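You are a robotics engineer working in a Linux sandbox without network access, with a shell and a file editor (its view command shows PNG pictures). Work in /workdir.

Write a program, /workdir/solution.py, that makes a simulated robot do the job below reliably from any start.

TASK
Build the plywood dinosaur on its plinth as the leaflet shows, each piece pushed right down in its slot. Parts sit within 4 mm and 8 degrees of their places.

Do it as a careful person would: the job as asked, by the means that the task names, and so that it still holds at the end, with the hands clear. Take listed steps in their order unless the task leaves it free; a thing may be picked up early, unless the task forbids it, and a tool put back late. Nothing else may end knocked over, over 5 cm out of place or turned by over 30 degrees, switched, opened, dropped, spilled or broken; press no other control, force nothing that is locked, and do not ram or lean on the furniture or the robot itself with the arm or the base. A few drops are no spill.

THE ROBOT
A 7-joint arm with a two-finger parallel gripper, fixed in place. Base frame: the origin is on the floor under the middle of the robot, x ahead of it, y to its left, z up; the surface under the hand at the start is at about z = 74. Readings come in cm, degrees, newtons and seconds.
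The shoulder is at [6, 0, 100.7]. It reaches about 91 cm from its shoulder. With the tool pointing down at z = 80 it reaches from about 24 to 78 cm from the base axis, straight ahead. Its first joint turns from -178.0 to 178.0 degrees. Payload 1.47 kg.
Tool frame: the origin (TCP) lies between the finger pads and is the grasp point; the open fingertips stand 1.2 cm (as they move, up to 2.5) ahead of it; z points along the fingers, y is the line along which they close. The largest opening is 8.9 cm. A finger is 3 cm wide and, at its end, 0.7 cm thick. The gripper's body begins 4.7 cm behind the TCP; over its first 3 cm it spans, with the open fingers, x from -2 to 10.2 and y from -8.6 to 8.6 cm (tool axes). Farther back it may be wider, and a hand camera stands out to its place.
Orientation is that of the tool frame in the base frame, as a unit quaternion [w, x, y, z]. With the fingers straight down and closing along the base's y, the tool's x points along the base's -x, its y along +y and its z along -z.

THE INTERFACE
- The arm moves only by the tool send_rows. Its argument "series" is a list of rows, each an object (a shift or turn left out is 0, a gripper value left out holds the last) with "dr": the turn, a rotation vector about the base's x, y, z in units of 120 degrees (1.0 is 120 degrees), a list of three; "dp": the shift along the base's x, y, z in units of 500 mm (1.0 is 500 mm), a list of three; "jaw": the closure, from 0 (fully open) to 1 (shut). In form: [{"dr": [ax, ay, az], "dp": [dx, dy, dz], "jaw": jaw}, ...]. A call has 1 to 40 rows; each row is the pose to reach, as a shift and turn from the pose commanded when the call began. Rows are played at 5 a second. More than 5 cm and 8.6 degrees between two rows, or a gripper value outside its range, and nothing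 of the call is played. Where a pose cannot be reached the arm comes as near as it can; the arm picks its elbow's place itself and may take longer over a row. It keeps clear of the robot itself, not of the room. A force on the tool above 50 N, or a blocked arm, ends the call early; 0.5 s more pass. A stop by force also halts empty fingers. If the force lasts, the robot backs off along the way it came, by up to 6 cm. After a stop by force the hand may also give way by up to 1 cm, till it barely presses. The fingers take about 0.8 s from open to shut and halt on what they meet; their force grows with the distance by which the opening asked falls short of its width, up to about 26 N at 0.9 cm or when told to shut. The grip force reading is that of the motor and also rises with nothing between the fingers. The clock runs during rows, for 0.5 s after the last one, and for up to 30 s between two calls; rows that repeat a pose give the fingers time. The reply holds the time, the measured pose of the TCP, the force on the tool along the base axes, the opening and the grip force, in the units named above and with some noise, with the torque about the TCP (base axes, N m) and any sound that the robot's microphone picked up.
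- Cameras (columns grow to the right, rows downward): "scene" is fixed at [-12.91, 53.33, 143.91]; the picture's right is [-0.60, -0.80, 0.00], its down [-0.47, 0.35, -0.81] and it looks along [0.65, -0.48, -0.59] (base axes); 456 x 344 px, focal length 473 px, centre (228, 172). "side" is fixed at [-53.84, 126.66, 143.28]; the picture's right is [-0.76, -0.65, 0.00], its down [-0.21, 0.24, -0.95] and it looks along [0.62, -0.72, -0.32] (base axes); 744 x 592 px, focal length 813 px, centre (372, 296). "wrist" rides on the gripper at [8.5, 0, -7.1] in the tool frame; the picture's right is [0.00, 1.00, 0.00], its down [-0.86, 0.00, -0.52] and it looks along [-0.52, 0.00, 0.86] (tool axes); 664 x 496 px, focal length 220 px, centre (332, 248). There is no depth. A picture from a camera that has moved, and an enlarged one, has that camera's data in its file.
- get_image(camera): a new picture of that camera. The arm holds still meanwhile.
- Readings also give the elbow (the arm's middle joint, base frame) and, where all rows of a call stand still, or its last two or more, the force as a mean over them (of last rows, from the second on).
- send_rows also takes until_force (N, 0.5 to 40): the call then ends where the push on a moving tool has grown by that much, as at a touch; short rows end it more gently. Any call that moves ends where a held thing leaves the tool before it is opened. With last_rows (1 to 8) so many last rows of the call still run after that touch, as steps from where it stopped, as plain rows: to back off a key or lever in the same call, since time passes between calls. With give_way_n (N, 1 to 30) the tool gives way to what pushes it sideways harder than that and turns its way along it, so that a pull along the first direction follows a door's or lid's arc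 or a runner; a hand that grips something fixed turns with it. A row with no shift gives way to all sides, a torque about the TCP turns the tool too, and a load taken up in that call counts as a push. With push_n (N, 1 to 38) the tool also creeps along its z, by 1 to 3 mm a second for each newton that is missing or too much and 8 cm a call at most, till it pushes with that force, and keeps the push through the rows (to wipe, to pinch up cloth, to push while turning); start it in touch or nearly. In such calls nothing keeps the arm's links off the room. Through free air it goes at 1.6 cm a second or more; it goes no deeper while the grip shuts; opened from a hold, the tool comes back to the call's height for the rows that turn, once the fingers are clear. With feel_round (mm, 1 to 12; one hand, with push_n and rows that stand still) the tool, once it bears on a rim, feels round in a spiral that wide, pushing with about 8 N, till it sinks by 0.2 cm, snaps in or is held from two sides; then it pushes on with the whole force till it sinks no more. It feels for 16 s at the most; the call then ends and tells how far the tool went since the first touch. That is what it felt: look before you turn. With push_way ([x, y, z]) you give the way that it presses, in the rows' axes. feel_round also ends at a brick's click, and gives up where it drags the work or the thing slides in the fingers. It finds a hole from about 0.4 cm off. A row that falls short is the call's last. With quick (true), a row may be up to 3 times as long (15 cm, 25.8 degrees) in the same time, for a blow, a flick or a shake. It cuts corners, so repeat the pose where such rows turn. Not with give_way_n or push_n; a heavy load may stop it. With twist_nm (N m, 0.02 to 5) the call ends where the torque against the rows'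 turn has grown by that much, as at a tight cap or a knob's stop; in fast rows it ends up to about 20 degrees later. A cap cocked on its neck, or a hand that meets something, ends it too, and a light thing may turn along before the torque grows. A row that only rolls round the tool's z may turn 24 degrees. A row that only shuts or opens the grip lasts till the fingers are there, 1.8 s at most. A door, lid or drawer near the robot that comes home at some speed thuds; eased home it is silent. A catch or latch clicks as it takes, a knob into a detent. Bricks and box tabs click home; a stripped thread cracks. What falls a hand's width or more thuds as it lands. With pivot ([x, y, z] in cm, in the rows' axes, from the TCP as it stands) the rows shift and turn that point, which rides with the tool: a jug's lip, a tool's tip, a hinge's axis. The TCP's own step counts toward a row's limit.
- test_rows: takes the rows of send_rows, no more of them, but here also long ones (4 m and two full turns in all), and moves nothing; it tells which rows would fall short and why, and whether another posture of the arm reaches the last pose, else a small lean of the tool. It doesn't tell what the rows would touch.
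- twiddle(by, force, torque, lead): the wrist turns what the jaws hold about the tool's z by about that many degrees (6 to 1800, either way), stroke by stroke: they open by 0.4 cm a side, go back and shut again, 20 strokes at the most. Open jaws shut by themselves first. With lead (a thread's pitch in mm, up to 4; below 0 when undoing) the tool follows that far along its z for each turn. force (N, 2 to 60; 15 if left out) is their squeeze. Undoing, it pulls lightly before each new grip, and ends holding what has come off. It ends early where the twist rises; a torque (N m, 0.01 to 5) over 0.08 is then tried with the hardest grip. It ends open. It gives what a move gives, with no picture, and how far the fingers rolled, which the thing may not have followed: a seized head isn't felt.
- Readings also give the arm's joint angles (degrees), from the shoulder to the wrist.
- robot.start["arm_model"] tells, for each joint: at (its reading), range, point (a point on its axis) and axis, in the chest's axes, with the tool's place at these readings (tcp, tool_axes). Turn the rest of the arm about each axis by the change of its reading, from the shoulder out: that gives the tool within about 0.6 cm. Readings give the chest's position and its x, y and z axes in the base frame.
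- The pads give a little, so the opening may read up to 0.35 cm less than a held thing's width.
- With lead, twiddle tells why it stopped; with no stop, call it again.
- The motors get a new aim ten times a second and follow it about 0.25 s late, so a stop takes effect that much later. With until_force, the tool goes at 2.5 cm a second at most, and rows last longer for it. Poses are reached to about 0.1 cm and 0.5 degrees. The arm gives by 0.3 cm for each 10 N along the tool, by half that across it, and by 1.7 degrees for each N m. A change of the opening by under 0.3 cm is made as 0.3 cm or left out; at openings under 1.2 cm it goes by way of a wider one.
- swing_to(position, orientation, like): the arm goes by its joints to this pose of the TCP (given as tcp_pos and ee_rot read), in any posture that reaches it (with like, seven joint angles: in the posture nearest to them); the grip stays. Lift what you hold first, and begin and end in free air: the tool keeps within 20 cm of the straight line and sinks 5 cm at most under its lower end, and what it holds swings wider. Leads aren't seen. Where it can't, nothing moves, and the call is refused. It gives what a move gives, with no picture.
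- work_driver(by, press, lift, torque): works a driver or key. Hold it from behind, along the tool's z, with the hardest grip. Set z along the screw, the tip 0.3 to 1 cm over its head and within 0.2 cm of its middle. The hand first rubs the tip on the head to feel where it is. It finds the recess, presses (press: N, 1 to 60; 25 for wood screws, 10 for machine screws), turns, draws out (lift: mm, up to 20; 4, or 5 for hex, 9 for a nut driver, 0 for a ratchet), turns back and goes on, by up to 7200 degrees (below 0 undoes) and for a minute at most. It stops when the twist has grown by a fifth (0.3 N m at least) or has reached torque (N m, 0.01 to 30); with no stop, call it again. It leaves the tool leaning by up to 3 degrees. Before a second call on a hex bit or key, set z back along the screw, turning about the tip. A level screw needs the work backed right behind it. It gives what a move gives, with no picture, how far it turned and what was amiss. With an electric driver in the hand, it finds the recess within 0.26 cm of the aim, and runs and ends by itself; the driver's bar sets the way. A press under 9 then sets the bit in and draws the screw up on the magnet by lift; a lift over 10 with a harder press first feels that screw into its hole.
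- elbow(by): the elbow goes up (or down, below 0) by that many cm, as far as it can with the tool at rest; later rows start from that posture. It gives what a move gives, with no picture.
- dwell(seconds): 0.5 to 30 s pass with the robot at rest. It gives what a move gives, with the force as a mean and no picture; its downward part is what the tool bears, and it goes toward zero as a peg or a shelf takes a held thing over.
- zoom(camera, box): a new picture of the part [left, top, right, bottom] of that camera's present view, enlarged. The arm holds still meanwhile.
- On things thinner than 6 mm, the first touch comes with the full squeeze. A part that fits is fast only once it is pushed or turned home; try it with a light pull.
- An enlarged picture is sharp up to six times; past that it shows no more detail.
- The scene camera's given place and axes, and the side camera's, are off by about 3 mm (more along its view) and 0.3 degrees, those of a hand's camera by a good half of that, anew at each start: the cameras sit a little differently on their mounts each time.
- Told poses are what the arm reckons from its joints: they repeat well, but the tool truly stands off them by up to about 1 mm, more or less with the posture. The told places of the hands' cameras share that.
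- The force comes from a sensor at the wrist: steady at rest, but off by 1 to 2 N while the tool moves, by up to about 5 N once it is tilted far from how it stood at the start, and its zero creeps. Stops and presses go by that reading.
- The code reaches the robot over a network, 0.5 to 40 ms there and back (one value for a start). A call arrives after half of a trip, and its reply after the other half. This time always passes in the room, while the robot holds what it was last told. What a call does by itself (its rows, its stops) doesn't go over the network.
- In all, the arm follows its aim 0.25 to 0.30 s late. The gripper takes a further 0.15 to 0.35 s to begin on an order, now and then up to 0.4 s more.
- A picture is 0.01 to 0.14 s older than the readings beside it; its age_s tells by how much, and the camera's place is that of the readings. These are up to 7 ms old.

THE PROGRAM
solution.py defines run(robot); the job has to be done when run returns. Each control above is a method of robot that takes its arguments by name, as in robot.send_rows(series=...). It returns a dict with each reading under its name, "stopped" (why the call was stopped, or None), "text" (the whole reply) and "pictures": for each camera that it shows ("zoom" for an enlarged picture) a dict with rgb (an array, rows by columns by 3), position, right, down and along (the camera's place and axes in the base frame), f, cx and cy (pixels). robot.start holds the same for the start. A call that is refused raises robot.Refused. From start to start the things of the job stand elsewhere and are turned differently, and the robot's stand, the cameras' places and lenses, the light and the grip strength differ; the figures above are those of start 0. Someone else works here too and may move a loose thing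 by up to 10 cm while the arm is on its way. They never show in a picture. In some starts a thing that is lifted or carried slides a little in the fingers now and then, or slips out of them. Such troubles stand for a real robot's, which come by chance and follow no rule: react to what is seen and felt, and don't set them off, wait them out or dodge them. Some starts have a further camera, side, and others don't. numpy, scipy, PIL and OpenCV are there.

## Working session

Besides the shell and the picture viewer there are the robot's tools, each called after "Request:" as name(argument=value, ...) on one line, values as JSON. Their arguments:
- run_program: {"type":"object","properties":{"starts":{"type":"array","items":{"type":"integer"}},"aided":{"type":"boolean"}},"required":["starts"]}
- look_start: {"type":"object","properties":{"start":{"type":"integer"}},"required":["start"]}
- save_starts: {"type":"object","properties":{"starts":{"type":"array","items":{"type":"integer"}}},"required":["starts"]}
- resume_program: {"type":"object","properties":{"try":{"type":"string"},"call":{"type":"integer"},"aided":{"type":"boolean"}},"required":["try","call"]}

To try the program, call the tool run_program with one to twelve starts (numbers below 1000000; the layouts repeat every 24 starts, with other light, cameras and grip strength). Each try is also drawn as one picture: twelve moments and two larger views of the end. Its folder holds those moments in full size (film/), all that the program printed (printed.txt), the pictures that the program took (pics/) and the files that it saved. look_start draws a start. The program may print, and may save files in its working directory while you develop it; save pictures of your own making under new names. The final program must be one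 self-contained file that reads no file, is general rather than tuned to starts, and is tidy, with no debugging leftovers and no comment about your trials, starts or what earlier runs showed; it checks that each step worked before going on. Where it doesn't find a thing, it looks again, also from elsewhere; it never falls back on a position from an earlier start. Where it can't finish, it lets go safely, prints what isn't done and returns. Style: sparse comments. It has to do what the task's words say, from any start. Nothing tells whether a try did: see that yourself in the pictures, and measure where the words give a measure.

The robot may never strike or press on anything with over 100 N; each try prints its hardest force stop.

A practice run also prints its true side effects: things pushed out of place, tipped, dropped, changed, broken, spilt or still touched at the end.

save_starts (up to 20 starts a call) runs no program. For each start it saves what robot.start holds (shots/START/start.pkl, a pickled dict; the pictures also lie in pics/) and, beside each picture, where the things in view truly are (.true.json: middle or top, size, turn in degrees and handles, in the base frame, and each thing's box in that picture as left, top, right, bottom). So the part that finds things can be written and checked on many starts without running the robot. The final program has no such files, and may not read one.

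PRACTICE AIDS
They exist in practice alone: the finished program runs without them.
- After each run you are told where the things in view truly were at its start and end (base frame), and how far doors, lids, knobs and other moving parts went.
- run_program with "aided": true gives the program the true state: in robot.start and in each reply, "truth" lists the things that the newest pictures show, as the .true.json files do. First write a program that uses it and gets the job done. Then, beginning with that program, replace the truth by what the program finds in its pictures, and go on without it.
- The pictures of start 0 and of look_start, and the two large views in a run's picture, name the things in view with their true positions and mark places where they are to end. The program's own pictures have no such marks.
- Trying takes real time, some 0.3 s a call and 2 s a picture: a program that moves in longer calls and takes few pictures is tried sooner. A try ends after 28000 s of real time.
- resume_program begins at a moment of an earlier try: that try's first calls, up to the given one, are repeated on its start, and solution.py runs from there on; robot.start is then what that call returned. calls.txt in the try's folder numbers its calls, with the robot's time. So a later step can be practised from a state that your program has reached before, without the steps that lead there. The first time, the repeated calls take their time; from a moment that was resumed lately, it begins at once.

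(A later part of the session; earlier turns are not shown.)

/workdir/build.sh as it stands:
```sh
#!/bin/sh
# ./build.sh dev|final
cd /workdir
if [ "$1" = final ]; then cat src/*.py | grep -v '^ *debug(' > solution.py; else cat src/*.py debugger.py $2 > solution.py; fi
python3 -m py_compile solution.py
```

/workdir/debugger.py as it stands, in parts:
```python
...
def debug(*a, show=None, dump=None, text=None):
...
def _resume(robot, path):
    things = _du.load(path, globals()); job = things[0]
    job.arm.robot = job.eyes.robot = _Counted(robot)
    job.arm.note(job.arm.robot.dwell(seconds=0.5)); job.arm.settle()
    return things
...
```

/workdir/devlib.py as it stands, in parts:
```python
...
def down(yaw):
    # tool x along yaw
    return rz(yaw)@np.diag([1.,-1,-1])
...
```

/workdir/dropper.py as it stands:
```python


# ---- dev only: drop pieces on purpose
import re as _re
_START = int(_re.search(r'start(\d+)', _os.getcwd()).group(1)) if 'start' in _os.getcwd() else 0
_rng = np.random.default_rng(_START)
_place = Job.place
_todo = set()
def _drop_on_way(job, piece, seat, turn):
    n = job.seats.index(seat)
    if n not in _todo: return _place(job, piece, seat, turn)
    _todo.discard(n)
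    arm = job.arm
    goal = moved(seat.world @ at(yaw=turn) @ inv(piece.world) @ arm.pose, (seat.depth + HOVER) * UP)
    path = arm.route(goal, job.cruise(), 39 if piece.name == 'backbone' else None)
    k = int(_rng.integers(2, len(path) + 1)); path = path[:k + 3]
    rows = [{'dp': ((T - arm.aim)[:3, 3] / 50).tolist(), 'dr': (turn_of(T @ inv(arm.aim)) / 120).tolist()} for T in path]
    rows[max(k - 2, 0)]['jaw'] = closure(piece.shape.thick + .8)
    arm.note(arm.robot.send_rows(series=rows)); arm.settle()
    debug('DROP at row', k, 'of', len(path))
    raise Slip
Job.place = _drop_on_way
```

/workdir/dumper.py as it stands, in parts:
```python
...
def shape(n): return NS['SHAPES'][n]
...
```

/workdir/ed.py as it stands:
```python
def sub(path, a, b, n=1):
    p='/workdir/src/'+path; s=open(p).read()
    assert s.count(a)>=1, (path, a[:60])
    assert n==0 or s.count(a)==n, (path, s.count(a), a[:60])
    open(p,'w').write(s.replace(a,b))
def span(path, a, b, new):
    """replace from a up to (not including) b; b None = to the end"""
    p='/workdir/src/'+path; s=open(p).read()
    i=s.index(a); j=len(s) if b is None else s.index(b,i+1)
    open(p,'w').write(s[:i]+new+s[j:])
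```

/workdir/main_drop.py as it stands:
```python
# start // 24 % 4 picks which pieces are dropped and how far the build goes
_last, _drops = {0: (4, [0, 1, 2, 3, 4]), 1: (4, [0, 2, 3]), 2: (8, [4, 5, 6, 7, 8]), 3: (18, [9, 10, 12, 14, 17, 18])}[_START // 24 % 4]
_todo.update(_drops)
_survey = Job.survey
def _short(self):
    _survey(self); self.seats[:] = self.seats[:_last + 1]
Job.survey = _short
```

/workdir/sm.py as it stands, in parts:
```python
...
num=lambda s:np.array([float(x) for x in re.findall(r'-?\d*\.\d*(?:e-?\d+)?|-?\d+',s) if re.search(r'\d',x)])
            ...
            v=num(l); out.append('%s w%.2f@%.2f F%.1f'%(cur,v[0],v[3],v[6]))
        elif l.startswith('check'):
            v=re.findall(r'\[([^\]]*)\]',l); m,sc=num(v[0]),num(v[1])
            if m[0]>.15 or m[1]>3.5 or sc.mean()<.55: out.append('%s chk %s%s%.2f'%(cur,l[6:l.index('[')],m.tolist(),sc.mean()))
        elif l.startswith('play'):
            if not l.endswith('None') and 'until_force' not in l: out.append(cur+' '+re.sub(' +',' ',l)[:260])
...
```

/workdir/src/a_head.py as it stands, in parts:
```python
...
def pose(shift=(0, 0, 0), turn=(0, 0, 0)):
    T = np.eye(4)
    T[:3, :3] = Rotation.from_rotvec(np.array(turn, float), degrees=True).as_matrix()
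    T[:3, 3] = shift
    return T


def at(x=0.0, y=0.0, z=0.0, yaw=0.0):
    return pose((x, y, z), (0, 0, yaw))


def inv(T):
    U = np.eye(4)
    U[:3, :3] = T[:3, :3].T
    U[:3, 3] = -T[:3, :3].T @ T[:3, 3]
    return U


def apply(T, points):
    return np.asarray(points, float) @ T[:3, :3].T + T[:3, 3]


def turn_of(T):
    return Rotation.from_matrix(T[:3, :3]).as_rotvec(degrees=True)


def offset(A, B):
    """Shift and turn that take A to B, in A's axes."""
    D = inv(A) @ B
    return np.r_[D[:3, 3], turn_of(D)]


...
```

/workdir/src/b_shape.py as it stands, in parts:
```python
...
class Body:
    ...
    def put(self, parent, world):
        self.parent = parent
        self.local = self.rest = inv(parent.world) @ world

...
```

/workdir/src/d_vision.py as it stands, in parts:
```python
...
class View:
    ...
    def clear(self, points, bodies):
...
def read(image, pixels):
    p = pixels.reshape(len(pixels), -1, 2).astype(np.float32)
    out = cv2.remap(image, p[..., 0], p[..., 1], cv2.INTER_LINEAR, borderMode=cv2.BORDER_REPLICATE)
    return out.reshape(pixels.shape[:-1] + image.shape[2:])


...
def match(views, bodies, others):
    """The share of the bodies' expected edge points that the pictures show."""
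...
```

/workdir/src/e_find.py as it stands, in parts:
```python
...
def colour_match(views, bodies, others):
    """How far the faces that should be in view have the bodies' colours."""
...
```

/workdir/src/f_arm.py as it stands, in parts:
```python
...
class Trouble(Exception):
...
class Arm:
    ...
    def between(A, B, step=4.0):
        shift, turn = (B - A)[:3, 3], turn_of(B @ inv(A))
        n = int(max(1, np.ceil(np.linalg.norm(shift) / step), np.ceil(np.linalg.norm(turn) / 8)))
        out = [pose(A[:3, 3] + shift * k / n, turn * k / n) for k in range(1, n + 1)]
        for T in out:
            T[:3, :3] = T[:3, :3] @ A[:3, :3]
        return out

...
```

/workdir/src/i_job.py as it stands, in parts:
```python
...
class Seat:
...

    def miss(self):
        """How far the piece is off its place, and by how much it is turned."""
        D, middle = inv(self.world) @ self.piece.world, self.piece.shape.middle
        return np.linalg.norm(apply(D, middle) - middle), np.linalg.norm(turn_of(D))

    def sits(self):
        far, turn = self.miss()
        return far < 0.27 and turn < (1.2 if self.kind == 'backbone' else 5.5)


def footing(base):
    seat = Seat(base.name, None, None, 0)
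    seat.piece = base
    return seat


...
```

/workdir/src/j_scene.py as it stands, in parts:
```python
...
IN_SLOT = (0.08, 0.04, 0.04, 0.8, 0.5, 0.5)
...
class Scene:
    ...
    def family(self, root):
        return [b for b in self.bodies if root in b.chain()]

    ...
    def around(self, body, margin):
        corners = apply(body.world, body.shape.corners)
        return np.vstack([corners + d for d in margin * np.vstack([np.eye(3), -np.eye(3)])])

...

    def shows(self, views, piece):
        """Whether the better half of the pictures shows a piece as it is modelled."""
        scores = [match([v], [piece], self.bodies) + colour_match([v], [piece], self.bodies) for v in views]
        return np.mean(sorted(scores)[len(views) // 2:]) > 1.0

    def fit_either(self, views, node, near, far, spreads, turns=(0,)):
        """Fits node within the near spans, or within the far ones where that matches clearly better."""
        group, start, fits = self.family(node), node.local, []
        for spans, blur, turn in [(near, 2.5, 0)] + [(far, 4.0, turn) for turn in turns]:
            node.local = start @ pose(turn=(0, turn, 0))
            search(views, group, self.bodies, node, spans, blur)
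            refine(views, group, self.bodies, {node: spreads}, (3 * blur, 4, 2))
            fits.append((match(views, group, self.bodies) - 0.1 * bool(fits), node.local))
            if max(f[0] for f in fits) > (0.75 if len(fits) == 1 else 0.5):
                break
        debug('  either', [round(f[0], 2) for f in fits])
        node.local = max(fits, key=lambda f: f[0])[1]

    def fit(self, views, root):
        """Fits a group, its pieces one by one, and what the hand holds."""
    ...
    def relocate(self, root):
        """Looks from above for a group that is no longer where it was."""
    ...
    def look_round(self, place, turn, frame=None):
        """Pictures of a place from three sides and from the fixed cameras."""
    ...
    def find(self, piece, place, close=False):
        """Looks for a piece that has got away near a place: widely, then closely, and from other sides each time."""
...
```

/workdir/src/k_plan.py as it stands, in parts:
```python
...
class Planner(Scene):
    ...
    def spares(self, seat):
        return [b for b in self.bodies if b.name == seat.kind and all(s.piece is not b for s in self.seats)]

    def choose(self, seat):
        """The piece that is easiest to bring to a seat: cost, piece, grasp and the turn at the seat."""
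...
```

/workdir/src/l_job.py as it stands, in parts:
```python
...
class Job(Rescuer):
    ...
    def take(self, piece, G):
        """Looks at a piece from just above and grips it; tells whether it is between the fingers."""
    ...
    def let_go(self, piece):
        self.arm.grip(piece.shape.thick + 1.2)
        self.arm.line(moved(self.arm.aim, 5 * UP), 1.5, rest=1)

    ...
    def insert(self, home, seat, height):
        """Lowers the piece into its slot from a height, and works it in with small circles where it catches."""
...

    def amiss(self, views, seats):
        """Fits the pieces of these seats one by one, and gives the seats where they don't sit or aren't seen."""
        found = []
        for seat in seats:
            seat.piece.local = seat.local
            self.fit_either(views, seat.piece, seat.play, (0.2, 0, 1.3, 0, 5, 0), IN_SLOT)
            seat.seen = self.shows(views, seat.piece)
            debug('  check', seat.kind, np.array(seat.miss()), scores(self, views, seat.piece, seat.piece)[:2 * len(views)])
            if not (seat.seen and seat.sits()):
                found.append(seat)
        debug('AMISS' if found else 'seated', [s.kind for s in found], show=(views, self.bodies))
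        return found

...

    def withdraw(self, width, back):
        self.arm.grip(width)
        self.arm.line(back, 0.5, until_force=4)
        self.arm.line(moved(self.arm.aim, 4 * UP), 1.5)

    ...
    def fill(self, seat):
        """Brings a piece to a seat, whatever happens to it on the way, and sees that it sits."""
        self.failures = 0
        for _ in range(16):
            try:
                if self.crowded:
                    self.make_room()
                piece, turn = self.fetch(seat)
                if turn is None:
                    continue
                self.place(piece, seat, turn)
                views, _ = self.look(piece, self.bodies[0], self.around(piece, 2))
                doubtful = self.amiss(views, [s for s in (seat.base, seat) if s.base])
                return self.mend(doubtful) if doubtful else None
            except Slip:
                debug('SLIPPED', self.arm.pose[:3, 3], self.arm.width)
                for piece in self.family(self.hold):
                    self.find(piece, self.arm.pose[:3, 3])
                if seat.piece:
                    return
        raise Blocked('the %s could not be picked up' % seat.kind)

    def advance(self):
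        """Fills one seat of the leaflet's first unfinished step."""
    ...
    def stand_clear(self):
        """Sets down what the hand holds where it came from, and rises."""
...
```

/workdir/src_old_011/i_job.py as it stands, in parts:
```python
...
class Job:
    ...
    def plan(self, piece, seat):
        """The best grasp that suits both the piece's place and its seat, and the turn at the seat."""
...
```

```bash
cd /workdir && cat > e2.py <<'E'
from ed import *
span('j_scene.py','    def shows(','    def fit_either','''    def shows(self, views, piece):
        """Whether the better pictures show a piece as it is modelled."""
        scores = [match([v], [piece], self.bodies) + colour_match([v], [piece], self.bodies) for v in views]
        return np.mean(sorted(scores)[-1 - len(views) // 4:]) > 1.0

''')
span('i_job.py','    def miss(','def footing','''    def sits(self, lax=1.0):
        D, middle = inv(self.world) @ self.piece.world, self.piece.shape.middle
        far, turn = np.linalg.norm(apply(D, middle) - middle), np.linalg.norm(turn_of(D))
        debug('  check', self.kind, np.array([far, turn]))
        return far < 0.27 * lax and turn < lax * (1.2 if self.kind == 'backbone' else 5.5)

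    def catch(self, piece):
        """Takes on a fallen piece of its kind that stands in its slot; tells whether it does."""
        if piece.name == self.kind and not self.piece and self.base.piece:
            for T in [piece.world @ at(yaw=turn) for turn in self.turns]:
                error = offset(self.world, T)
                if np.hypot(*error[:2]) < 0.8 and error[2] < self.depth - 0.3 and np.linalg.norm(error[3:]) < 25:
                    piece.put(self.base.piece, T)
                    self.piece = piece
                    return True
        return False


''')
span('l_job.py','    def amiss(','    def withdraw(','''    def amiss(self, views, seats, lax=1.0):
        """Fits the pieces of these seats one by one, and gives the seats where they don't sit or aren't seen."""
        found = []
        for seat in seats:
            seat.piece.local = seat.local
            self.fit_either(views, seat.piece, seat.play, (0.2, 0, 1.3, 0, 5, 0), IN_SLOT)
            seat.seen = any(self.shows(views, piece) for piece in self.family(seat.piece))
            debug('  scores', seat.kind, scores(self, views, seat.piece, seat.piece)[:2 * len(views)])
            if not (seat.seen and seat.sits(lax)):
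                found.append(seat)
        debug('AMISS' if found else 'seated', [s.kind for s in found], show=(views, self.bodies))
        return found

    def inspect(self, seats, lax):
        """Like amiss, from all round."""
        plinth = self.bodies[0]
        for _ in range(3):
            frame = np.vstack([self.around(seat.piece, 2) for seat in seats])
            views = self.look_round(frame.mean(0), 0, frame)
            self.fit(views, plinth)
            if match(views, self.family(plinth), self.bodies) > 0.45:
                return self.amiss(views, seats, lax)
            self.relocate(plinth)
        raise Trouble('the dinosaur could not be checked')

    def press(self, seat):
        """Grips a piece that stands proud or askew, or one that sits on it, and works it down."""
        debug('PRESS', seat.kind, offset(seat.world, seat.piece.world))
        for piece in self.family(seat.piece):
            G = self.plan(piece, [piece.world], seat.push_x * (piece is seat.piece))[1]
            if G is not None and self.take(piece, G):
                home = seat.world @ inv(seat.piece.world) @ self.arm.pose
                self.insert(home, seat, max((self.arm.pose - home)[2, 3], 0) + 0.3)
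                seat.piece.local = seat.piece.rest = seat.local
                return self.let_go(piece)

    def retrieve(self, piece, place, close=False):
        """Finds a piece that has got away; one that has dropped into a slot of its own is pressed down there."""
        self.find(piece, place, close)
        for seat in self.seats:
            if seat.catch(piece):
                return self.press(seat)

    def mend(self, seats):
        """Looks these seats over and presses down what doesn't sit; a piece that has left its seat is found."""
        for lax in (1.0, 1.15, 1.3, 1.45):
            wrong = self.inspect(seats, lax)
            if not wrong:
                return
            seat = wrong[0]
            debug('MEND', seat.kind, seat.seen)
            if seat.seen:
                self.press(seat)
            elif not self.family(seat.piece)[1:]:
                self.retrieve(seat.piece, seat.piece.middle, True)
            if not seat.piece:
                return
        raise Trouble('the %s does not sit right' % seat.kind)

''')
sub('l_job.py','''                    self.find(piece, self.arm.pose[:3, 3])
                if seat.piece:
                    return
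''','''                    self.retrieve(piece, self.arm.pose[:3, 3])
                if seat.piece:
                    return self.mend([seat])
''')
E
python3 e2.py && python3 - <<'E'
s=open('sm.py').read()
a=s.index("        elif l.startswith('check'):"); b=s.index("        elif l.startswith('play'):")
s=s[:a]+"""        elif l.startswith('check'):
            m=num(l[l.index('['):])
            if m[0]>.15 or m[1]>3.5: out.append('%s %s'%(cur,l))
"""+s[b:]
open('sm.py','w').write(s)
E
cat > v/m.py <<'E'

def run(robot):
    job, views, root = _resume(robot, '/workdir/runs/031_start101/d052.pk')
    for b in job.bodies: b.shape.cache.pop('clasps', None)
    seat = [s for s in job.seats if not s.piece][0]
    piece = min(job.spares(seat), key=lambda b: np.linalg.norm(b.middle[:2] - np.array([61.7, 16.7])) if True else 0)
    debug('spares', [b.middle for b in job.spares(seat)])
    piece = job.choose(seat)[1]
    job.retrieve(piece, job.arm.pose[:3, 3])
    debug('caught', seat.piece is piece)
    job.mend([seat])
    job.advance()
    job.stand_clear()
E
sh build.sh dev v/m.py; sed -n 240,247p runs/031_start101/calls.txt | cut -c1-150
```

```text
240 464.4 s send_rows
241 465.7 s send_rows
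242 469.1 s send_rows
243 471.1 s send_rows
244 472.9 s send_rows
245 472.9 s get_image
246 472.9 s get_image
247 472.9 s get_image
```

Request:
resume_program(try="031_start101", call=243, aided=true)

```text
start 101: the program ran to its end; ended at 560 s after 55 calls; force stops 0; side effects: none; picture: runs/032_start101/film.png
truly, at the start (base frame, cm): dinosaur plinth middle [46.8, 42.5, 75.0], turned 148.0 degrees; narrow leg piece middle [17.2, 76.4, 78.8], turned -49.0 degrees; wide leg piece middle [24.7, 67.7, 78.8], turned -49.0 degrees; backbone piece middle [31.6, 28.3, 79.4], turned -61.0 degrees; head piece middle [9.7, 53.1, 75.7], turned -96.0 degrees; small rib piece middle [7.7, 67.6, 78.3], turned -49.0 degrees; yellow back plate middle [60.0, 11.5, 77.1], turned -19.0 degrees; yellow back plate middle [68.8, 14.3, 77.1], turned -19.0 degrees; large rib piece middle [12.4, 72.0, 79.0], turned -49.0 degrees; orange back plate middle [67.1, 9.1, 77.7], turned -19.0 degrees; orange back plate middle [61.7, 16.7, 77.7], turned -19.0 degrees; large rib piece middle [20.0, 63.3, 79.0], turned -49.0 degrees; orange back plate middle [75.9, 11.9, 77.7], turned -19.0 degrees; orange back plate middle [70.6, 19.5, 77.7], turned -19.0 degrees; small rib piece middle [14.9, 59.2, 78.3], turned -49.0 degrees; yellow back plate middle [74.2, 6.7, 77.1], turned -19.0 degrees
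truly, at the end (base frame, cm): dinosaur plinth middle [46.8, 42.5, 75.0], turned 148.0 degrees; narrow leg piece middle [55.2, 37.2, 78.8], turned -122.0 degrees; wide leg piece middle [42.5, 45.2, 78.8], turned -122.0 degrees; backbone piece middle [45.2, 43.5, 84.3], turned 148.0 degrees; head piece middle [62.8, 32.3, 84.8], turned 148.0 degrees; small rib piece middle [53.1, 38.5, 84.8], turned -122.0 degrees; yellow back plate middle [52.2, 37.0, 88.3], turned -32.0 degrees; yellow back plate middle [68.8, 14.2, 77.1], turned -18.0 degrees; large rib piece middle [44.7, 43.8, 86.2], turned -122.0 degrees; orange back plate middle [49.9, 42.7, 90.5], turned -32.0 degrees; orange back plate middle [47.9, 39.6, 90.5], turned -32.0 degrees; large rib piece middle [48.9, 41.1, 85.8], turned -122.0 degrees; orange back plate middle [75.9, 11.9, 77.7], turned -18.0 degrees; orange back plate middle [45.7, 45.5, 90.8], turned -32.0 degrees; small rib piece middle [40.4, 46.5, 85.9], turned -122.0 degrees; yellow back plate middle [54.1, 40.0, 88.2], turned -32.0 degrees
```

```bash
cd /workdir && python3 - <<'E'
s=open('dropper.py').read()
s=s.replace("""    k = int(_rng.integers(2, len(path) + 1)); path = path[:k + 3]
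""","""    path += arm.between(path[-1], goal, 1.5) + [goal] * 2
    k = int(_rng.integers(2, len(path) - 1)); path = path[:k + 3][-40:] if k < 38 else path[:40]
""").replace("rows[max(k - 2, 0)]","rows[min(max(k - 2, 0), 36)]")
open('dropper.py','w').write(s)
open('main_drop.py','a').write('''
_advance = Job.advance
def _skipping(self):
    try: _advance(self)
    except Trouble as t:
        empty = [s for s in self.seats if not s.piece]; ready = [s for s in empty if s.step == empty[0].step]
        debug('GAVEUP', t)
        if self.family(self.hold) or ready[0].step in (0, 1): raise
        gone = [s for s in ready if s.kind in str(t)][-1:] or ready[-1:]
        self.seats[:] = [s for s in self.seats if s not in gone and s.base not in gone]
        _todo.clear() if ready[0].step < 4 and 0 else None
Job.advance = _skipping
''')
E
cat dropper.py main_drop.py > v/m.py; sh build.sh dev v/m.py
```

```text
(no output)
```

Request:
run_program(starts=[192,193,194,195,148,149,150,175,176,177,178,179], aided=true)

```text
start 192: the program ran to its end; ended at 533 s after 296 calls; force stops 0; side effects: none; picture: runs/033_start192/film.png
truly, at the start (base frame, cm): dinosaur plinth middle [53.1, -3.6, 75.0], turned -111.0 degrees; narrow leg piece middle [59.4, 34.3, 78.8], turned -108.0 degrees; wide leg piece middle [55.9, 23.3, 78.8], turned -108.0 degrees; backbone piece middle [30.5, -7.4, 79.4], turned -99.0 degrees; head piece middle [34.3, 21.7, 75.7], turned -84.0 degrees; small rib piece middle [46.8, 37.7, 78.3], turned -108.0 degrees; yellow back plate middle [44.9, -28.6, 77.1], turned -86.0 degrees; yellow back plate middle [50.9, -35.7, 77.1], turned -86.0 degrees; large rib piece middle [53.1, 36.0, 79.0], turned -108.0 degrees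; orange back plate middle [45.4, -36.1, 77.7], turned -86.0 degrees; orange back plate middle [50.4, -28.2, 77.7], turned -86.0 degrees; large rib piece middle [49.6, 25.0, 79.0], turned -108.0 degrees; orange back plate middle [51.4, -43.2, 77.7], turned -86.0 degrees; orange back plate middle [56.4, -35.3, 77.7], turned -86.0 degrees; small rib piece middle [43.5, 27.2, 78.3], turned -108.0 degrees; yellow back plate middle [46.0, -43.6, 77.1], turned -86.0 degrees
truly, at the end (base frame, cm): dinosaur plinth middle [53.1, -3.6, 75.0], turned -111.0 degrees; narrow leg piece middle [56.8, 5.7, 78.8], turned 158.0 degrees; wide leg piece middle [51.3, -8.2, 78.8], turned 158.0 degrees; backbone piece middle [52.4, -5.3, 84.3], turned -112.0 degrees; head piece middle [60.1, 14.1, 84.8], turned -112.0 degrees; small rib piece middle [46.7, 37.7, 78.3], turned -107.0 degrees; yellow back plate middle [44.8, -28.6, 77.1], turned -86.0 degrees; yellow back plate middle [50.8, -35.7, 77.1], turned -86.0 degrees; large rib piece middle [53.0, 36.1, 79.0], turned -107.0 degrees; orange back plate middle [45.3, -36.1, 77.7], turned -86.0 degrees; orange back plate middle [50.2, -28.2, 77.7], turned -86.0 degrees; large rib piece middle [49.6, 25.0, 79.0], turned -107.0 degrees; orange back plate middle [51.4, -43.2, 77.7], turned -86.0 degrees; orange back plate middle [56.3, -35.3, 77.7], turned -86.0 degrees; small rib piece middle [43.5, 27.2, 78.3], turned -107.0 degrees; yellow back plate middle [45.9, -43.6, 77.1], turned -86.0 degrees
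The dinosaur is built.

start 193: the program ran to its end; ended at 330 s after 172 calls; force stops 0; side effects: none; picture: runs/033_start193/film.png
truly, at the start (base frame, cm): dinosaur plinth middle [40.7, 45.9, 75.0], turned -62.0 degrees; narrow leg piece middle [20.8, 81.6, 78.8], turned -46.0 degrees; wide leg piece middle [28.8, 73.4, 78.8], turned -46.0 degrees; backbone piece middle [30.9, 29.9, 79.4], turned -47.0 degrees; head piece middle [18.5, 54.9, 75.7], turned -125.0 degrees; small rib piece middle [11.8, 72.3, 78.3], turned -46.0 degrees; yellow back plate middle [53.4, 24.6, 77.1], turned -61.0 degrees; yellow back plate middle [61.8, 20.8, 77.1], turned -61.0 degrees; large rib piece middle [16.2, 77.0, 79.0], turned -46.0 degrees; orange back plate middle [57.0, 18.1, 77.7], turned -61.0 degrees; orange back plate middle [58.1, 27.3, 77.7], turned -61.0 degrees; large rib piece middle [24.3, 68.6, 79.0], turned -46.0 degrees; orange back plate middle [65.5, 14.3, 77.7], turned -61.0 degrees; orange back plate middle [66.6, 23.5, 77.7], turned -61.0 degrees; small rib piece middle [19.4, 64.3, 78.3], turned -46.0 degrees; yellow back plate middle [60.7, 11.6, 77.1], turned -61.0 degrees
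truly, at the end (base frame, cm): dinosaur plinth middle [40.7, 45.9, 75.0], turned -62.0 degrees; narrow leg piece middle [26.0, 54.0, 77.7], turned -93.0 degrees; wide leg piece middle [43.1, 41.5, 78.8], turned 28.0 degrees; backbone piece middle [30.9, 29.9, 79.4], turned -47.0 degrees; head piece middle [17.7, 50.7, 75.7], turned -125.0 degrees; small rib piece middle [10.8, 68.7, 78.3], turned -46.0 degrees; yellow back plate middle [53.4, 24.6, 77.1], turned -61.0 degrees; yellow back plate middle [61.8, 20.8, 77.1], turned -61.0 degrees; large rib piece middle [15.2, 73.4, 79.0], turned -46.0 degrees; orange back plate middle [57.0, 18.1, 77.7], turned -61.0 degrees; orange back plate middle [58.1, 27.3, 77.7], turned -61.0 degrees; large rib piece middle [23.2, 65.2, 79.0], turned -46.0 degrees; orange back plate middle [65.5, 14.3, 77.7], turned -61.0 degrees; orange back plate middle [66.6, 23.5, 77.7], turned -61.0 degrees; small rib piece middle [18.4, 60.8, 78.3], turned -46.0 degrees; yellow back plate middle [60.7, 11.6, 77.1], turned -61.0 degrees
Not finished: the fallen fern cannot be gripped where it lies.
Still to be fitted: narrow leg, fern, backbone, head

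start 194: the program ran to its end; ended at 457 s after 255 calls; force stops 0; side effects: none; picture: runs/033_start194/film.png
truly, at the start (base frame, cm): dinosaur plinth middle [46.2, 35.3, 75.0], turned -48.0 degrees; narrow leg piece middle [23.1, 64.7, 78.8], turned -38.0 degrees; wide leg piece middle [32.1, 57.6, 78.8], turned -38.0 degrees; backbone piece middle [30.5, 19.4, 79.4], turned -42.0 degrees; head piece middle [11.3, 47.3, 75.7], turned 76.0 degrees; small rib piece middle [15.4, 54.2, 78.3], turned -38.0 degrees; yellow back plate middle [59.5, 14.1, 77.1], turned -50.0 degrees; yellow back plate middle [68.6, 11.8, 77.1], turned -50.0 degrees; large rib piece middle [19.2, 59.5, 79.0], turned -38.0 degrees; orange back plate middle [64.3, 8.3, 77.7], turned -50.0 degrees; orange back plate middle [63.8, 17.6, 77.7], turned -50.0 degrees; large rib piece middle [28.3, 52.3, 79.0], turned -38.0 degrees; orange back plate middle [73.3, 6.1, 77.7], turned -50.0 degrees; orange back plate middle [72.8, 15.3, 77.7], turned -50.0 degrees; small rib piece middle [24.0, 47.4, 78.3], turned -38.0 degrees; yellow back plate middle [69.1, 2.5, 77.1], turned -50.0 degrees
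truly, at the end (base frame, cm): dinosaur plinth middle [46.2, 35.4, 75.0], turned -48.0 degrees; narrow leg piece middle [39.5, 42.8, 78.8], turned -138.0 degrees; wide leg piece middle [49.5, 31.7, 78.8], turned -138.0 degrees; backbone piece middle [47.5, 33.9, 84.3], turned -48.0 degrees; head piece middle [41.9, 36.8, 76.9], turned 166.0 degrees; small rib piece middle [15.5, 54.3, 78.3], turned -38.0 degrees; yellow back plate middle [59.5, 14.1, 77.1], turned -50.0 degrees; yellow back plate middle [68.6, 11.8, 77.1], turned -50.0 degrees; large rib piece middle [19.3, 59.5, 79.0], turned -38.0 degrees; orange back plate middle [64.3, 8.3, 77.7], turned -50.0 degrees; orange back plate middle [63.8, 17.6, 77.7], turned -50.0 degrees; large rib piece middle [28.3, 52.4, 79.0], turned -38.0 degrees; orange back plate middle [73.3, 6.1, 77.7], turned -50.0 degrees; orange back plate middle [72.9, 15.2, 77.7], turned -50.0 degrees; small rib piece middle [24.1, 47.4, 78.3], turned -38.0 degrees; yellow back plate middle [69.1, 2.5, 77.1], turned -50.0 degrees
The dinosaur is built.

start 195: the program ran to its end; ended at 202 s after 98 calls; force stops 0; side effects: none; picture: runs/033_start195/film.png
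truly, at the start (base frame, cm): dinosaur plinth middle [50.6, 37.2, 75.0], turned 143.0 degrees; narrow leg piece middle [29.8, 71.0, 78.8], turned -43.0 degrees; wide leg piece middle [38.3, 63.2, 78.8], turned -43.0 degrees; backbone piece middle [36.8, 30.1, 79.4], turned -46.0 degrees; head piece middle [18.7, 36.1, 75.7], turned -73.0 degrees; small rib piece middle [21.4, 61.1, 78.3], turned -43.0 degrees; yellow back plate middle [58.8, 16.2, 77.1], turned -53.0 degrees; yellow back plate middle [67.7, 13.6, 77.1], turned -53.0 degrees; large rib piece middle [25.6, 66.0, 79.0], turned -43.0 degrees; orange back plate middle [63.4, 10.2, 77.7], turned -53.0 degrees; orange back plate middle [63.2, 19.5, 77.7], turned -53.0 degrees; large rib piece middle [34.1, 58.2, 79.0], turned -43.0 degrees; orange back plate middle [72.3, 7.6, 77.7], turned -53.0 degrees; orange back plate middle [72.1, 16.9, 77.7], turned -53.0 degrees; small rib piece middle [29.5, 53.6, 78.3], turned -43.0 degrees; yellow back plate middle [67.9, 4.3, 77.1], turned -53.0 degrees
truly, at the end (base frame, cm): dinosaur plinth middle [50.6, 37.2, 75.0], turned 143.0 degrees; narrow leg piece middle [27.8, 68.8, 78.2], turned -43.0 degrees; wide leg piece middle [48.6, 34.4, 80.8], turned 126.0 degrees; backbone piece middle [36.8, 30.1, 79.4], turned -46.0 degrees; head piece middle [18.7, 36.1, 75.7], turned -73.0 degrees; small rib piece middle [21.4, 61.1, 78.3], turned -43.0 degrees; yellow back plate middle [58.8, 16.2, 77.1], turned -53.0 degrees; yellow back plate middle [67.7, 13.5, 77.1], turned -53.0 degrees; large rib piece middle [25.5, 65.9, 79.0], turned -43.0 degrees; orange back plate middle [63.4, 10.2, 77.7], turned -53.0 degrees; orange back plate middle [63.1,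 19.4, 77.7], turned -53.0 degrees; large rib piece middle [34.1, 58.2, 79.0], turned -43.0 degrees; orange back plate middle [72.3, 7.6, 77.7], turned -53.0 degrees; orange back plate middle [72.1, 16.9, 77.7], turned -53.0 degrees; small rib piece middle [29.5, 53.6, 78.3], turned -43.0 degrees; yellow back plate middle [67.9, 4.2, 77.1], turned -53.0 degrees
Not finished: the fallen fern cannot be gripped where it lies.
Still to be fitted: wide leg, narrow leg, fern, backbone, head

start 148: the program ran to its end; ended at 893 s after 468 calls; force stops 0; side effects: none; picture: runs/033_start148/film.png
truly, at the start (base frame, cm): dinosaur plinth middle [34.1, 50.2, 75.0], turned 114.0 degrees; narrow leg piece middle [12.2, 79.0, 78.8], turned -43.0 degrees; wide leg piece middle [20.6, 71.1, 78.8], turned -43.0 degrees; backbone piece middle [22.5, 28.9, 79.4], turned -39.0 degrees; head piece middle [4.5, 49.4, 75.7], turned -51.0 degrees; small rib piece middle [3.6, 69.2, 78.3], turned -43.0 degrees; yellow back plate middle [45.8, 26.8, 77.1], turned -51.0 degrees; yellow back plate middle [54.8, 24.4, 77.1], turned -51.0 degrees; large rib piece middle [7.9, 74.1, 79.0], turned -43.0 degrees; orange back plate middle [50.5, 21.0, 77.7], turned -51.0 degrees; orange back plate middle [50.1, 30.3, 77.7], turned -51.0 degrees; large rib piece middle [16.3, 66.2, 79.0], turned -43.0 degrees; orange back plate middle [59.5, 18.5, 77.7], turned -51.0 degrees; orange back plate middle [59.1, 27.8, 77.7], turned -51.0 degrees; small rib piece middle [11.7, 61.6, 78.3], turned -43.0 degrees; yellow back plate middle [55.2, 15.1, 77.1], turned -51.0 degrees
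truly, at the end (base frame, cm): dinosaur plinth middle [34.1, 50.1, 75.0], turned 114.0 degrees; narrow leg piece middle [38.1, 41.0, 78.8], turned -156.0 degrees; wide leg piece middle [32.1, 54.7, 78.8], turned -156.0 degrees; backbone piece middle [33.3, 51.9, 84.3], turned 114.0 degrees; head piece middle [41.8, 32.8, 84.8], turned 114.0 degrees; small rib piece middle [37.1, 43.3, 84.8], turned 24.0 degrees; yellow back plate middle [45.7, 26.7, 77.1], turned -51.0 degrees; yellow back plate middle [54.7, 24.4, 77.1], turned -51.0 degrees; large rib piece middle [25.8, 24.4, 76.1], turned -112.0 degrees; orange back plate middle [50.5, 20.9, 77.7], turned -51.0 degrees; orange back plate middle [50.0, 30.2, 77.7], turned -51.0 degrees; large rib piece middle [35.1, 47.9, 85.8], turned 24.0 degrees; orange back plate middle [59.4, 18.5, 77.7], turned -51.0 degrees; orange back plate middle [59.0, 27.8, 77.7], turned -51.0 degrees; small rib piece middle [11.6, 61.6, 78.3], turned -43.0 degrees; yellow back plate middle [55.2, 15.1, 77.1], turned -51.0 degrees
Not finished: the large rib does not go into its slot.
Still to be fitted: large rib, small rib

start 149: the program ran to its end; ended at 868 s after 424 calls; force stops 0; side effects: none; picture: runs/033_start149/film.png
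truly, at the start (base frame, cm): dinosaur plinth middle [46.8, 42.5, 75.0], turned 148.0 degrees; narrow leg piece middle [17.2, 76.4, 78.8], turned -49.0 degrees; wide leg piece middle [24.7, 67.7, 78.8], turned -49.0 degrees; backbone piece middle [31.6, 28.3, 79.4], turned -61.0 degrees; head piece middle [9.7, 53.1, 75.7], turned -96.0 degrees; small rib piece middle [7.7, 67.6, 78.3], turned -49.0 degrees; yellow back plate middle [60.0, 11.5, 77.1], turned -19.0 degrees; yellow back plate middle [68.8, 14.3, 77.1], turned -19.0 degrees; large rib piece middle [12.4, 72.0, 79.0], turned -49.0 degrees; orange back plate middle [67.1, 9.1, 77.7], turned -19.0 degrees; orange back plate middle [61.7, 16.7, 77.7], turned -19.0 degrees; large rib piece middle [20.0, 63.3, 79.0], turned -49.0 degrees; orange back plate middle [75.9, 11.9, 77.7], turned -19.0 degrees; orange back plate middle [70.6, 19.5, 77.7], turned -19.0 degrees; small rib piece middle [14.9, 59.2, 78.3], turned -49.0 degrees; yellow back plate middle [74.2, 6.7, 77.1], turned -19.0 degrees
truly, at the end (base frame, cm): dinosaur plinth middle [46.7, 42.5, 75.0], turned 148.0 degrees; narrow leg piece middle [55.2, 37.2, 78.8], turned -122.0 degrees; wide leg piece middle [42.5, 45.2, 78.8], turned -122.0 degrees; backbone piece middle [45.1, 43.5, 84.3], turned 148.0 degrees; head piece middle [25.3, 37.4, 76.7], turned -48.0 degrees; small rib piece middle [7.7, 67.6, 78.3], turned -49.0 degrees; yellow back plate middle [59.9, 11.5, 77.1], turned -18.0 degrees; yellow back plate middle [68.8, 14.3, 77.1], turned -18.0 degrees; large rib piece middle [12.4, 72.0, 79.0], turned -49.0 degrees; orange back plate middle [67.1, 9.1, 77.7], turned -18.0 degrees; orange back plate middle [61.7, 16.7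, 77.7], turned -18.0 degrees; large rib piece middle [20.0, 63.3, 79.0], turned -49.0 degrees; orange back plate middle [75.9, 11.9, 77.7], turned -18.0 degrees; orange back plate middle [70.5, 19.5, 77.7], turned -18.0 degrees; small rib piece middle [14.9, 59.2, 78.3], turned -49.0 degrees; yellow back plate middle [74.2, 6.7, 77.1], turned -18.0 degrees
Not finished: the head does not go into its slot.
Still to be fitted: head, small rib, large rib, large rib, small rib

start 150: the program ran to its end; ended at 459 s after 226 calls; force stops 0; side effects: none; picture: runs/033_start150/film.png
truly, at the start (base frame, cm): dinosaur plinth middle [54.3, -0.2, 75.0], turned -97.0 degrees; narrow leg piece middle [63.0, 35.4, 78.8], turned -87.0 degrees; wide leg piece middle [63.6, 23.9, 78.8], turned -87.0 degrees; backbone piece middle [35.9, -12.6, 79.4], turned -104.0 degrees; head piece middle [38.8, 19.1, 75.7], turned 130.0 degrees; small rib piece middle [50.0, 34.1, 78.3], turned -87.0 degrees; yellow back plate middle [49.9, -28.6, 77.1], turned -104.0 degrees; yellow back plate middle [53.4, -37.2, 77.1], turned -104.0 degrees; large rib piece middle [56.5, 34.8, 79.0], turned -87.0 degrees; orange back plate middle [48.1, -35.9, 77.7], turned -104.0 degrees; orange back plate middle [55.2, -30.0, 77.7], turned -104.0 degrees; large rib piece middle [57.2, 23.2, 79.0], turned -87.0 degrees; orange back plate middle [51.6, -44.5, 77.7], turned -104.0 degrees; orange back plate middle [58.7, -38.6, 77.7], turned -104.0 degrees; small rib piece middle [50.7, 23.2, 78.3], turned -87.0 degrees; yellow back plate middle [46.2, -43.2, 77.1], turned -104.0 degrees
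truly, at the end (base frame, cm): dinosaur plinth middle [54.3, -0.2, 75.0], turned -97.0 degrees; narrow leg piece middle [55.5, 9.7, 78.8], turned 173.0 degrees; wide leg piece middle [53.8, -5.2, 78.8], turned 173.0 degrees; backbone piece middle [54.1, -2.1, 84.3], turned -97.0 degrees; head piece middle [66.3, -31.0, 76.7], turned 168.0 degrees; small rib piece middle [46.2, 33.6, 78.3], turned -88.0 degrees; yellow back plate middle [49.9, -28.7, 77.1], turned -105.0 degrees; yellow back plate middle [53.4, -37.3, 77.1], turned -105.0 degrees; large rib piece middle [52.7, 34.2, 79.0], turned -88.0 degrees; orange back plate middle [48.0, -36.0, 77.7], turned -105.0 degrees; orange back plate middle [55.2, -30.1, 77.7], turned -105.0 degrees; large rib piece middle [53.1, 22.7, 79.0], turned -88.0 degrees; orange back plate middle [51.5, -44.6, 77.7], turned -105.0 degrees; orange back plate middle [58.7, -38.7, 77.7], turned -105.0 degrees; small rib piece middle [46.6, 22.5, 78.3], turned -88.0 degrees; yellow back plate middle [46.1, -43.2, 77.1], turned -105.0 degrees
Not finished: the head does not go into its slot.
Still to be fitted: head, small rib, large rib, large rib, small rib

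start 175: the program ran to its end; ended at 897 s after 472 calls; force stops 0; side effects: none; picture: runs/033_start175/film.png
truly, at the start (base frame, cm): dinosaur plinth middle [42.4, 38.9, 75.0], turned -45.0 degrees; narrow leg piece middle [23.9, 72.4, 78.8], turned -55.0 degrees; wide leg piece middle [30.6, 63.0, 78.8], turned -55.0 degrees; backbone piece middle [26.8, 30.2, 79.4], turned -35.0 degrees; head piece middle [4.8, 45.5, 75.7], turned 110.0 degrees; small rib piece middle [13.6, 64.5, 78.3], turned -55.0 degrees; yellow back plate middle [53.0, 17.7, 77.1], turned -57.0 degrees; yellow back plate middle [61.7, 14.3, 77.1], turned -57.0 degrees; large rib piece middle [18.7, 68.5, 79.0], turned -55.0 degrees; orange back plate middle [57.1, 11.4, 77.7], turned -57.0 degrees; orange back plate middle [57.6, 20.6, 77.7], turned -57.0 degrees; large rib piece middle [25.5, 59.0, 79.0], turned -55.0 degrees; orange back plate middle [65.7, 8.0, 77.7], turned -57.0 degrees; orange back plate middle [66.3, 17.3, 77.7], turned -57.0 degrees; small rib piece middle [20.0, 55.5, 78.3], turned -55.0 degrees; yellow back plate middle [61.1, 5.0, 77.1], turned -57.0 degrees
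truly, at the end (base frame, cm): dinosaur plinth middle [42.4, 38.9, 75.0], turned -45.0 degrees; narrow leg piece middle [35.3, 45.9, 78.8], turned -135.0 degrees; wide leg piece middle [46.0, 35.3, 78.8], turned -135.0 degrees; backbone piece middle [43.8, 37.5, 84.3], turned -45.0 degrees; head piece middle [28.9, 52.2, 84.8], turned -45.0 degrees; small rib piece middle [37.1, 44.1, 84.8], turned -135.0 degrees; yellow back plate middle [38.3, 45.4, 88.2], turned 135.0 degrees; yellow back plate middle [44.2, 41.1, 78.2], turned 97.0 degrees; large rib piece middle [40.6, 40.6, 85.8], turned -134.0 degrees; orange back plate middle [39.4, 39.3, 90.5], turned 136.0 degrees; orange back plate middle [58.0, 20.8, 77.7], turned -57.0 degrees; large rib piece middle [23.0, 56.0, 79.0], turned -55.0 degrees; orange back plate middle [60.1, 34.2, 75.9], turned -128.0 degrees; orange back plate middle [41.9, 41.9, 90.5], turned 136.0 degrees; small rib piece middle [47.7, 33.6, 85.9], turned -135.0 degrees; yellow back plate middle [35.8, 42.8, 88.2], turned 135.0 degrees
The dinosaur is built.

start 176: the program ran to its end; ended at 994 s after 509 calls; force stops 0; side effects: none; picture: runs/033_start176/film.png
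truly, at the start (base frame, cm): dinosaur plinth middle [35.5, 43.5, 75.0], turned -48.0 degrees; narrow leg piece middle [12.9, 79.0, 78.8], turned -39.0 degrees; wide leg piece middle [21.9, 71.8, 78.8], turned -39.0 degrees; backbone piece middle [26.0, 27.9, 79.4], turned -40.0 degrees; head piece middle [6.7, 49.8, 75.7], turned -153.0 degrees; small rib piece middle [5.2, 68.5, 78.3], turned -39.0 degrees; yellow back plate middle [48.0, 15.6, 77.1], turned -24.0 degrees; yellow back plate middle [57.1, 17.5, 77.1], turned -24.0 degrees; large rib piece middle [9.0, 73.8, 79.0], turned -39.0 degrees; orange back plate middle [54.8, 12.5, 77.7], turned -24.0 degrees; orange back plate middle [50.2, 20.6, 77.7], turned -24.0 degrees; large rib piece middle [18.0, 66.6, 79.0], turned -39.0 degrees; orange back plate middle [63.9, 14.5, 77.7], turned -24.0 degrees; orange back plate middle [59.3, 22.6, 77.7], turned -24.0 degrees; small rib piece middle [13.8, 61.7, 78.3], turned -39.0 degrees; yellow back plate middle [61.7, 9.5, 77.1], turned -24.0 degrees
truly, at the end (base frame, cm): dinosaur plinth middle [35.5, 43.5, 75.0], turned -48.0 degrees; narrow leg piece middle [28.8, 51.0, 78.8], turned -138.0 degrees; wide leg piece middle [38.9, 39.8, 78.8], turned -138.0 degrees; backbone piece middle [36.8, 42.1, 84.3], turned -48.0 degrees; head piece middle [22.8, 57.6, 84.8], turned -48.0 degrees; small rib piece middle [30.5, 49.1, 84.8], turned -137.0 degrees; yellow back plate middle [39.2, 36.7, 89.3], turned 132.0 degrees; yellow back plate middle [31.8, 50.3, 88.3], turned 132.0 degrees; large rib piece middle [37.2, 41.7, 86.2], turned -138.0 degrees; orange back plate middle [50.4, 34.1, 74.3], turned 143.0 degrees; orange back plate middle [35.7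, 40.3, 90.8], turned 132.0 degrees; large rib piece middle [33.8, 45.4, 85.8], turned -138.0 degrees; orange back plate middle [32.5, 44.1, 90.5], turned 133.0 degrees; orange back plate middle [35.1, 46.6, 90.5], turned 132.0 degrees; small rib piece middle [40.6, 37.9, 85.9], turned -138.0 degrees; yellow back plate middle [29.1, 47.8, 88.2], turned 133.0 degrees
The dinosaur is built.

start 177: the program ran to its end; ended at 1053 s after 535 calls; force stops 0; side effects: none; picture: runs/033_start177/film.png
truly, at the start (base frame, cm): dinosaur plinth middle [53.8, 1.9, 75.0], turned -92.0 degrees; narrow leg piece middle [57.2, 38.0, 78.8], turned -83.0 degrees; wide leg piece middle [58.5, 26.5, 78.8], turned -83.0 degrees; backbone piece middle [34.3, 3.9, 79.4], turned -82.0 degrees; head piece middle [31.0, 29.6, 75.7], turned -153.0 degrees; small rib piece middle [44.4, 36.0, 78.3], turned -83.0 degrees; yellow back plate middle [41.7, -23.7, 77.1], turned -88.0 degrees; yellow back plate middle [47.5, -30.9, 77.1], turned -88.0 degrees; large rib piece middle [50.8, 37.0, 79.0], turned -83.0 degrees; orange back plate middle [42.0, -31.2, 77.7], turned -88.0 degrees; orange back plate middle [47.2, -23.5, 77.7], turned -88.0 degrees; large rib piece middle [52.1, 25.5, 79.0], turned -83.0 degrees; orange back plate middle [47.9, -38.4, 77.7], turned -88.0 degrees; orange back plate middle [53.0, -30.7, 77.7], turned -88.0 degrees; small rib piece middle [45.6, 25.1, 78.3], turned -83.0 degrees; yellow back plate middle [42.4, -38.7, 77.1], turned -88.0 degrees
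truly, at the end (base frame, cm): dinosaur plinth middle [53.8, 1.9, 75.0], turned -92.0 degrees; narrow leg piece middle [54.2, 11.9, 78.8], turned 178.0 degrees; wide leg piece middle [53.6, -3.1, 78.8], turned 178.0 degrees; backbone piece middle [53.7, 0.0, 84.3], turned -92.0 degrees; head piece middle [54.5, 20.9, 84.8], turned -92.0 degrees; small rib piece middle [54.1, 9.4, 84.8], turned 177.0 degrees; yellow back plate middle [63.2, -3.1, 74.3], turned -141.0 degrees; yellow back plate middle [52.3, 9.5, 88.2], turned 88.0 degrees; large rib piece middle [53.9, 4.4, 85.8], turned 177.0 degrees; orange back plate middle [55.7, 4.3, 90.5], turned 87.0 degrees; orange back plate middle [55.5, -0.6, 90.9], turned 90.0 degrees; large rib piece middle [53.7, -0.6, 86.2], turned 179.0 degrees; orange back plate middle [52.1, 4.5, 90.5], turned 88.0 degrees; orange back plate middle [51.9, -0.6, 90.9], turned -92.0 degrees; small rib piece middle [53.5, -5.6, 85.9], turned 177.0 degrees; yellow back plate middle [67.1, -7.7, 75.6], turned 85.0 degrees
The dinosaur is built.

start 178: the program ran to its end; ended at 1378 s after 708 calls; force stops 0; side effects: none; picture: runs/033_start178/film.png
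truly, at the start (base frame, cm): dinosaur plinth middle [48.5, 27.2, 75.0], turned 129.0 degrees; narrow leg piece middle [30.9, 65.7, 78.8], turned -45.0 degrees; wide leg piece middle [38.9, 57.5, 78.8], turned -45.0 degrees; backbone piece middle [42.1, 12.4, 79.4], turned -46.0 degrees; head piece middle [25.1, 36.6, 75.7], turned 82.0 degrees; small rib piece middle [22.0, 56.2, 78.3], turned -45.0 degrees; yellow back plate middle [60.6, 8.0, 77.1], turned -58.0 degrees; yellow back plate middle [69.3, 4.6, 77.1], turned -58.0 degrees; large rib piece middle [26.4, 61.0, 79.0], turned -45.0 degrees; orange back plate middle [64.7, 1.7, 77.7], turned -58.0 degrees; orange back plate middle [65.3, 11.0, 77.7], turned -58.0 degrees; large rib piece middle [34.5, 52.8, 79.0], turned -45.0 degrees; orange back plate middle [73.3, -1.7, 77.7], turned -58.0 degrees; orange back plate middle [73.9, 7.6, 77.7], turned -58.0 degrees; small rib piece middle [29.7, 48.4, 78.3], turned -45.0 degrees; yellow back plate middle [68.7, -4.7, 77.1], turned -58.0 degrees
truly, at the end (base frame, cm): dinosaur plinth middle [48.5, 27.2, 75.0], turned 129.0 degrees; narrow leg piece middle [54.8, 19.4, 78.8], turned -141.0 degrees; wide leg piece middle [45.3, 31.1, 78.8], turned -141.0 degrees; backbone piece middle [47.3, 28.7, 84.3], turned 129.0 degrees; head piece middle [60.4, 12.4, 84.8], turned 129.0 degrees; small rib piece middle [53.2, 21.3, 84.8], turned -140.0 degrees; yellow back plate middle [45.2, 34.1, 89.3], turned 128.0 degrees; yellow back plate middle [51.8, 20.2, 88.2], turned -52.0 degrees; large rib piece middle [50.1, 25.2, 85.8], turned -140.0 degrees; orange back plate middle [48.7, 24.1, 90.5], turned 128.0 degrees; orange back plate middle [45.6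, 27.9, 90.9], turned 129.0 degrees; large rib piece middle [46.9, 29.1, 86.2], turned -138.0 degrees; orange back plate middle [51.5, 26.4, 90.5], turned -50.0 degrees; orange back plate middle [48.3, 30.3, 90.9], turned -48.0 degrees; small rib piece middle [43.8, 33.0, 85.9], turned -142.0 degrees; yellow back plate middle [54.6, 22.5, 88.2], turned 130.0 degrees
The dinosaur is built.

start 179: the program ran to its end; ended at 1009 s after 543 calls; force stops 0; side effects: none; picture: runs/033_start179/film.png
truly, at the start (base frame, cm): dinosaur plinth middle [46.1, 42.3, 75.0], turned -19.0 degrees; narrow leg piece middle [23.1, 74.5, 78.8], turned -37.0 degrees; wide leg piece middle [32.3, 67.6, 78.8], turned -37.0 degrees; backbone piece middle [32.3, 27.8, 79.4], turned -37.0 degrees; head piece middle [12.8, 46.5, 75.7], turned 174.0 degrees; small rib piece middle [15.7, 63.8, 78.3], turned -37.0 degrees; yellow back plate middle [54.5, 12.9, 77.1], turned -49.0 degrees; yellow back plate middle [63.6, 10.9, 77.1], turned -49.0 degrees; large rib piece middle [19.3, 69.2, 79.0], turned -37.0 degrees; orange back plate middle [59.4, 7.3, 77.7], turned -49.0 degrees; orange back plate middle [58.7, 16.5, 77.7], turned -49.0 degrees; large rib piece middle [28.6, 62.2, 79.0], turned -37.0 degrees; orange back plate middle [68.5, 5.2, 77.7], turned -49.0 degrees; orange back plate middle [67.8, 14.5, 77.7], turned -49.0 degrees; small rib piece middle [24.4, 57.2, 78.3], turned -37.0 degrees; yellow back plate middle [64.4, 1.6, 77.1], turned -49.0 degrees
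truly, at the end (base frame, cm): dinosaur plinth middle [46.1, 42.3, 75.0], turned -19.0 degrees; narrow leg piece middle [36.6, 45.5, 78.8], turned -109.0 degrees; wide leg piece middle [50.8, 40.7, 78.8], turned -109.0 degrees; backbone piece middle [47.9, 41.7, 84.3], turned -19.0 degrees; head piece middle [28.1, 48.4, 84.8], turned -19.0 degrees; small rib piece middle [39.0, 44.7, 84.8], turned -109.0 degrees; yellow back plate middle [54.4, 12.8, 77.1], turned -49.0 degrees; yellow back plate middle [39.6, 46.4, 88.2], turned -18.0 degrees; large rib piece middle [43.7, 43.1, 85.8], turned -110.0 degrees; orange back plate middle [33.9, 47.1, 78.8], turned 162.0 degrees; orange back plate middle [58.6, 16.4, 77.7], turned -49.0 degrees; large rib piece middle [48.4, 41.5, 86.2], turned -109.0 degrees; orange back plate middle [43.1, 41.4, 90.5], turned -20.0 degrees; orange back plate middle [44.3, 44.8, 90.5], turned -19.0 degrees; small rib piece middle [53.2, 39.9, 85.9], turned -109.0 degrees; yellow back plate middle [38.4, 43.0, 88.2], turned -19.0 degrees
Not finished: the orange plate does not go into its slot.
Still to be fitted: orange plate, orange plate, yellow plate, yellow plate, tail spikes, tail spikes
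```

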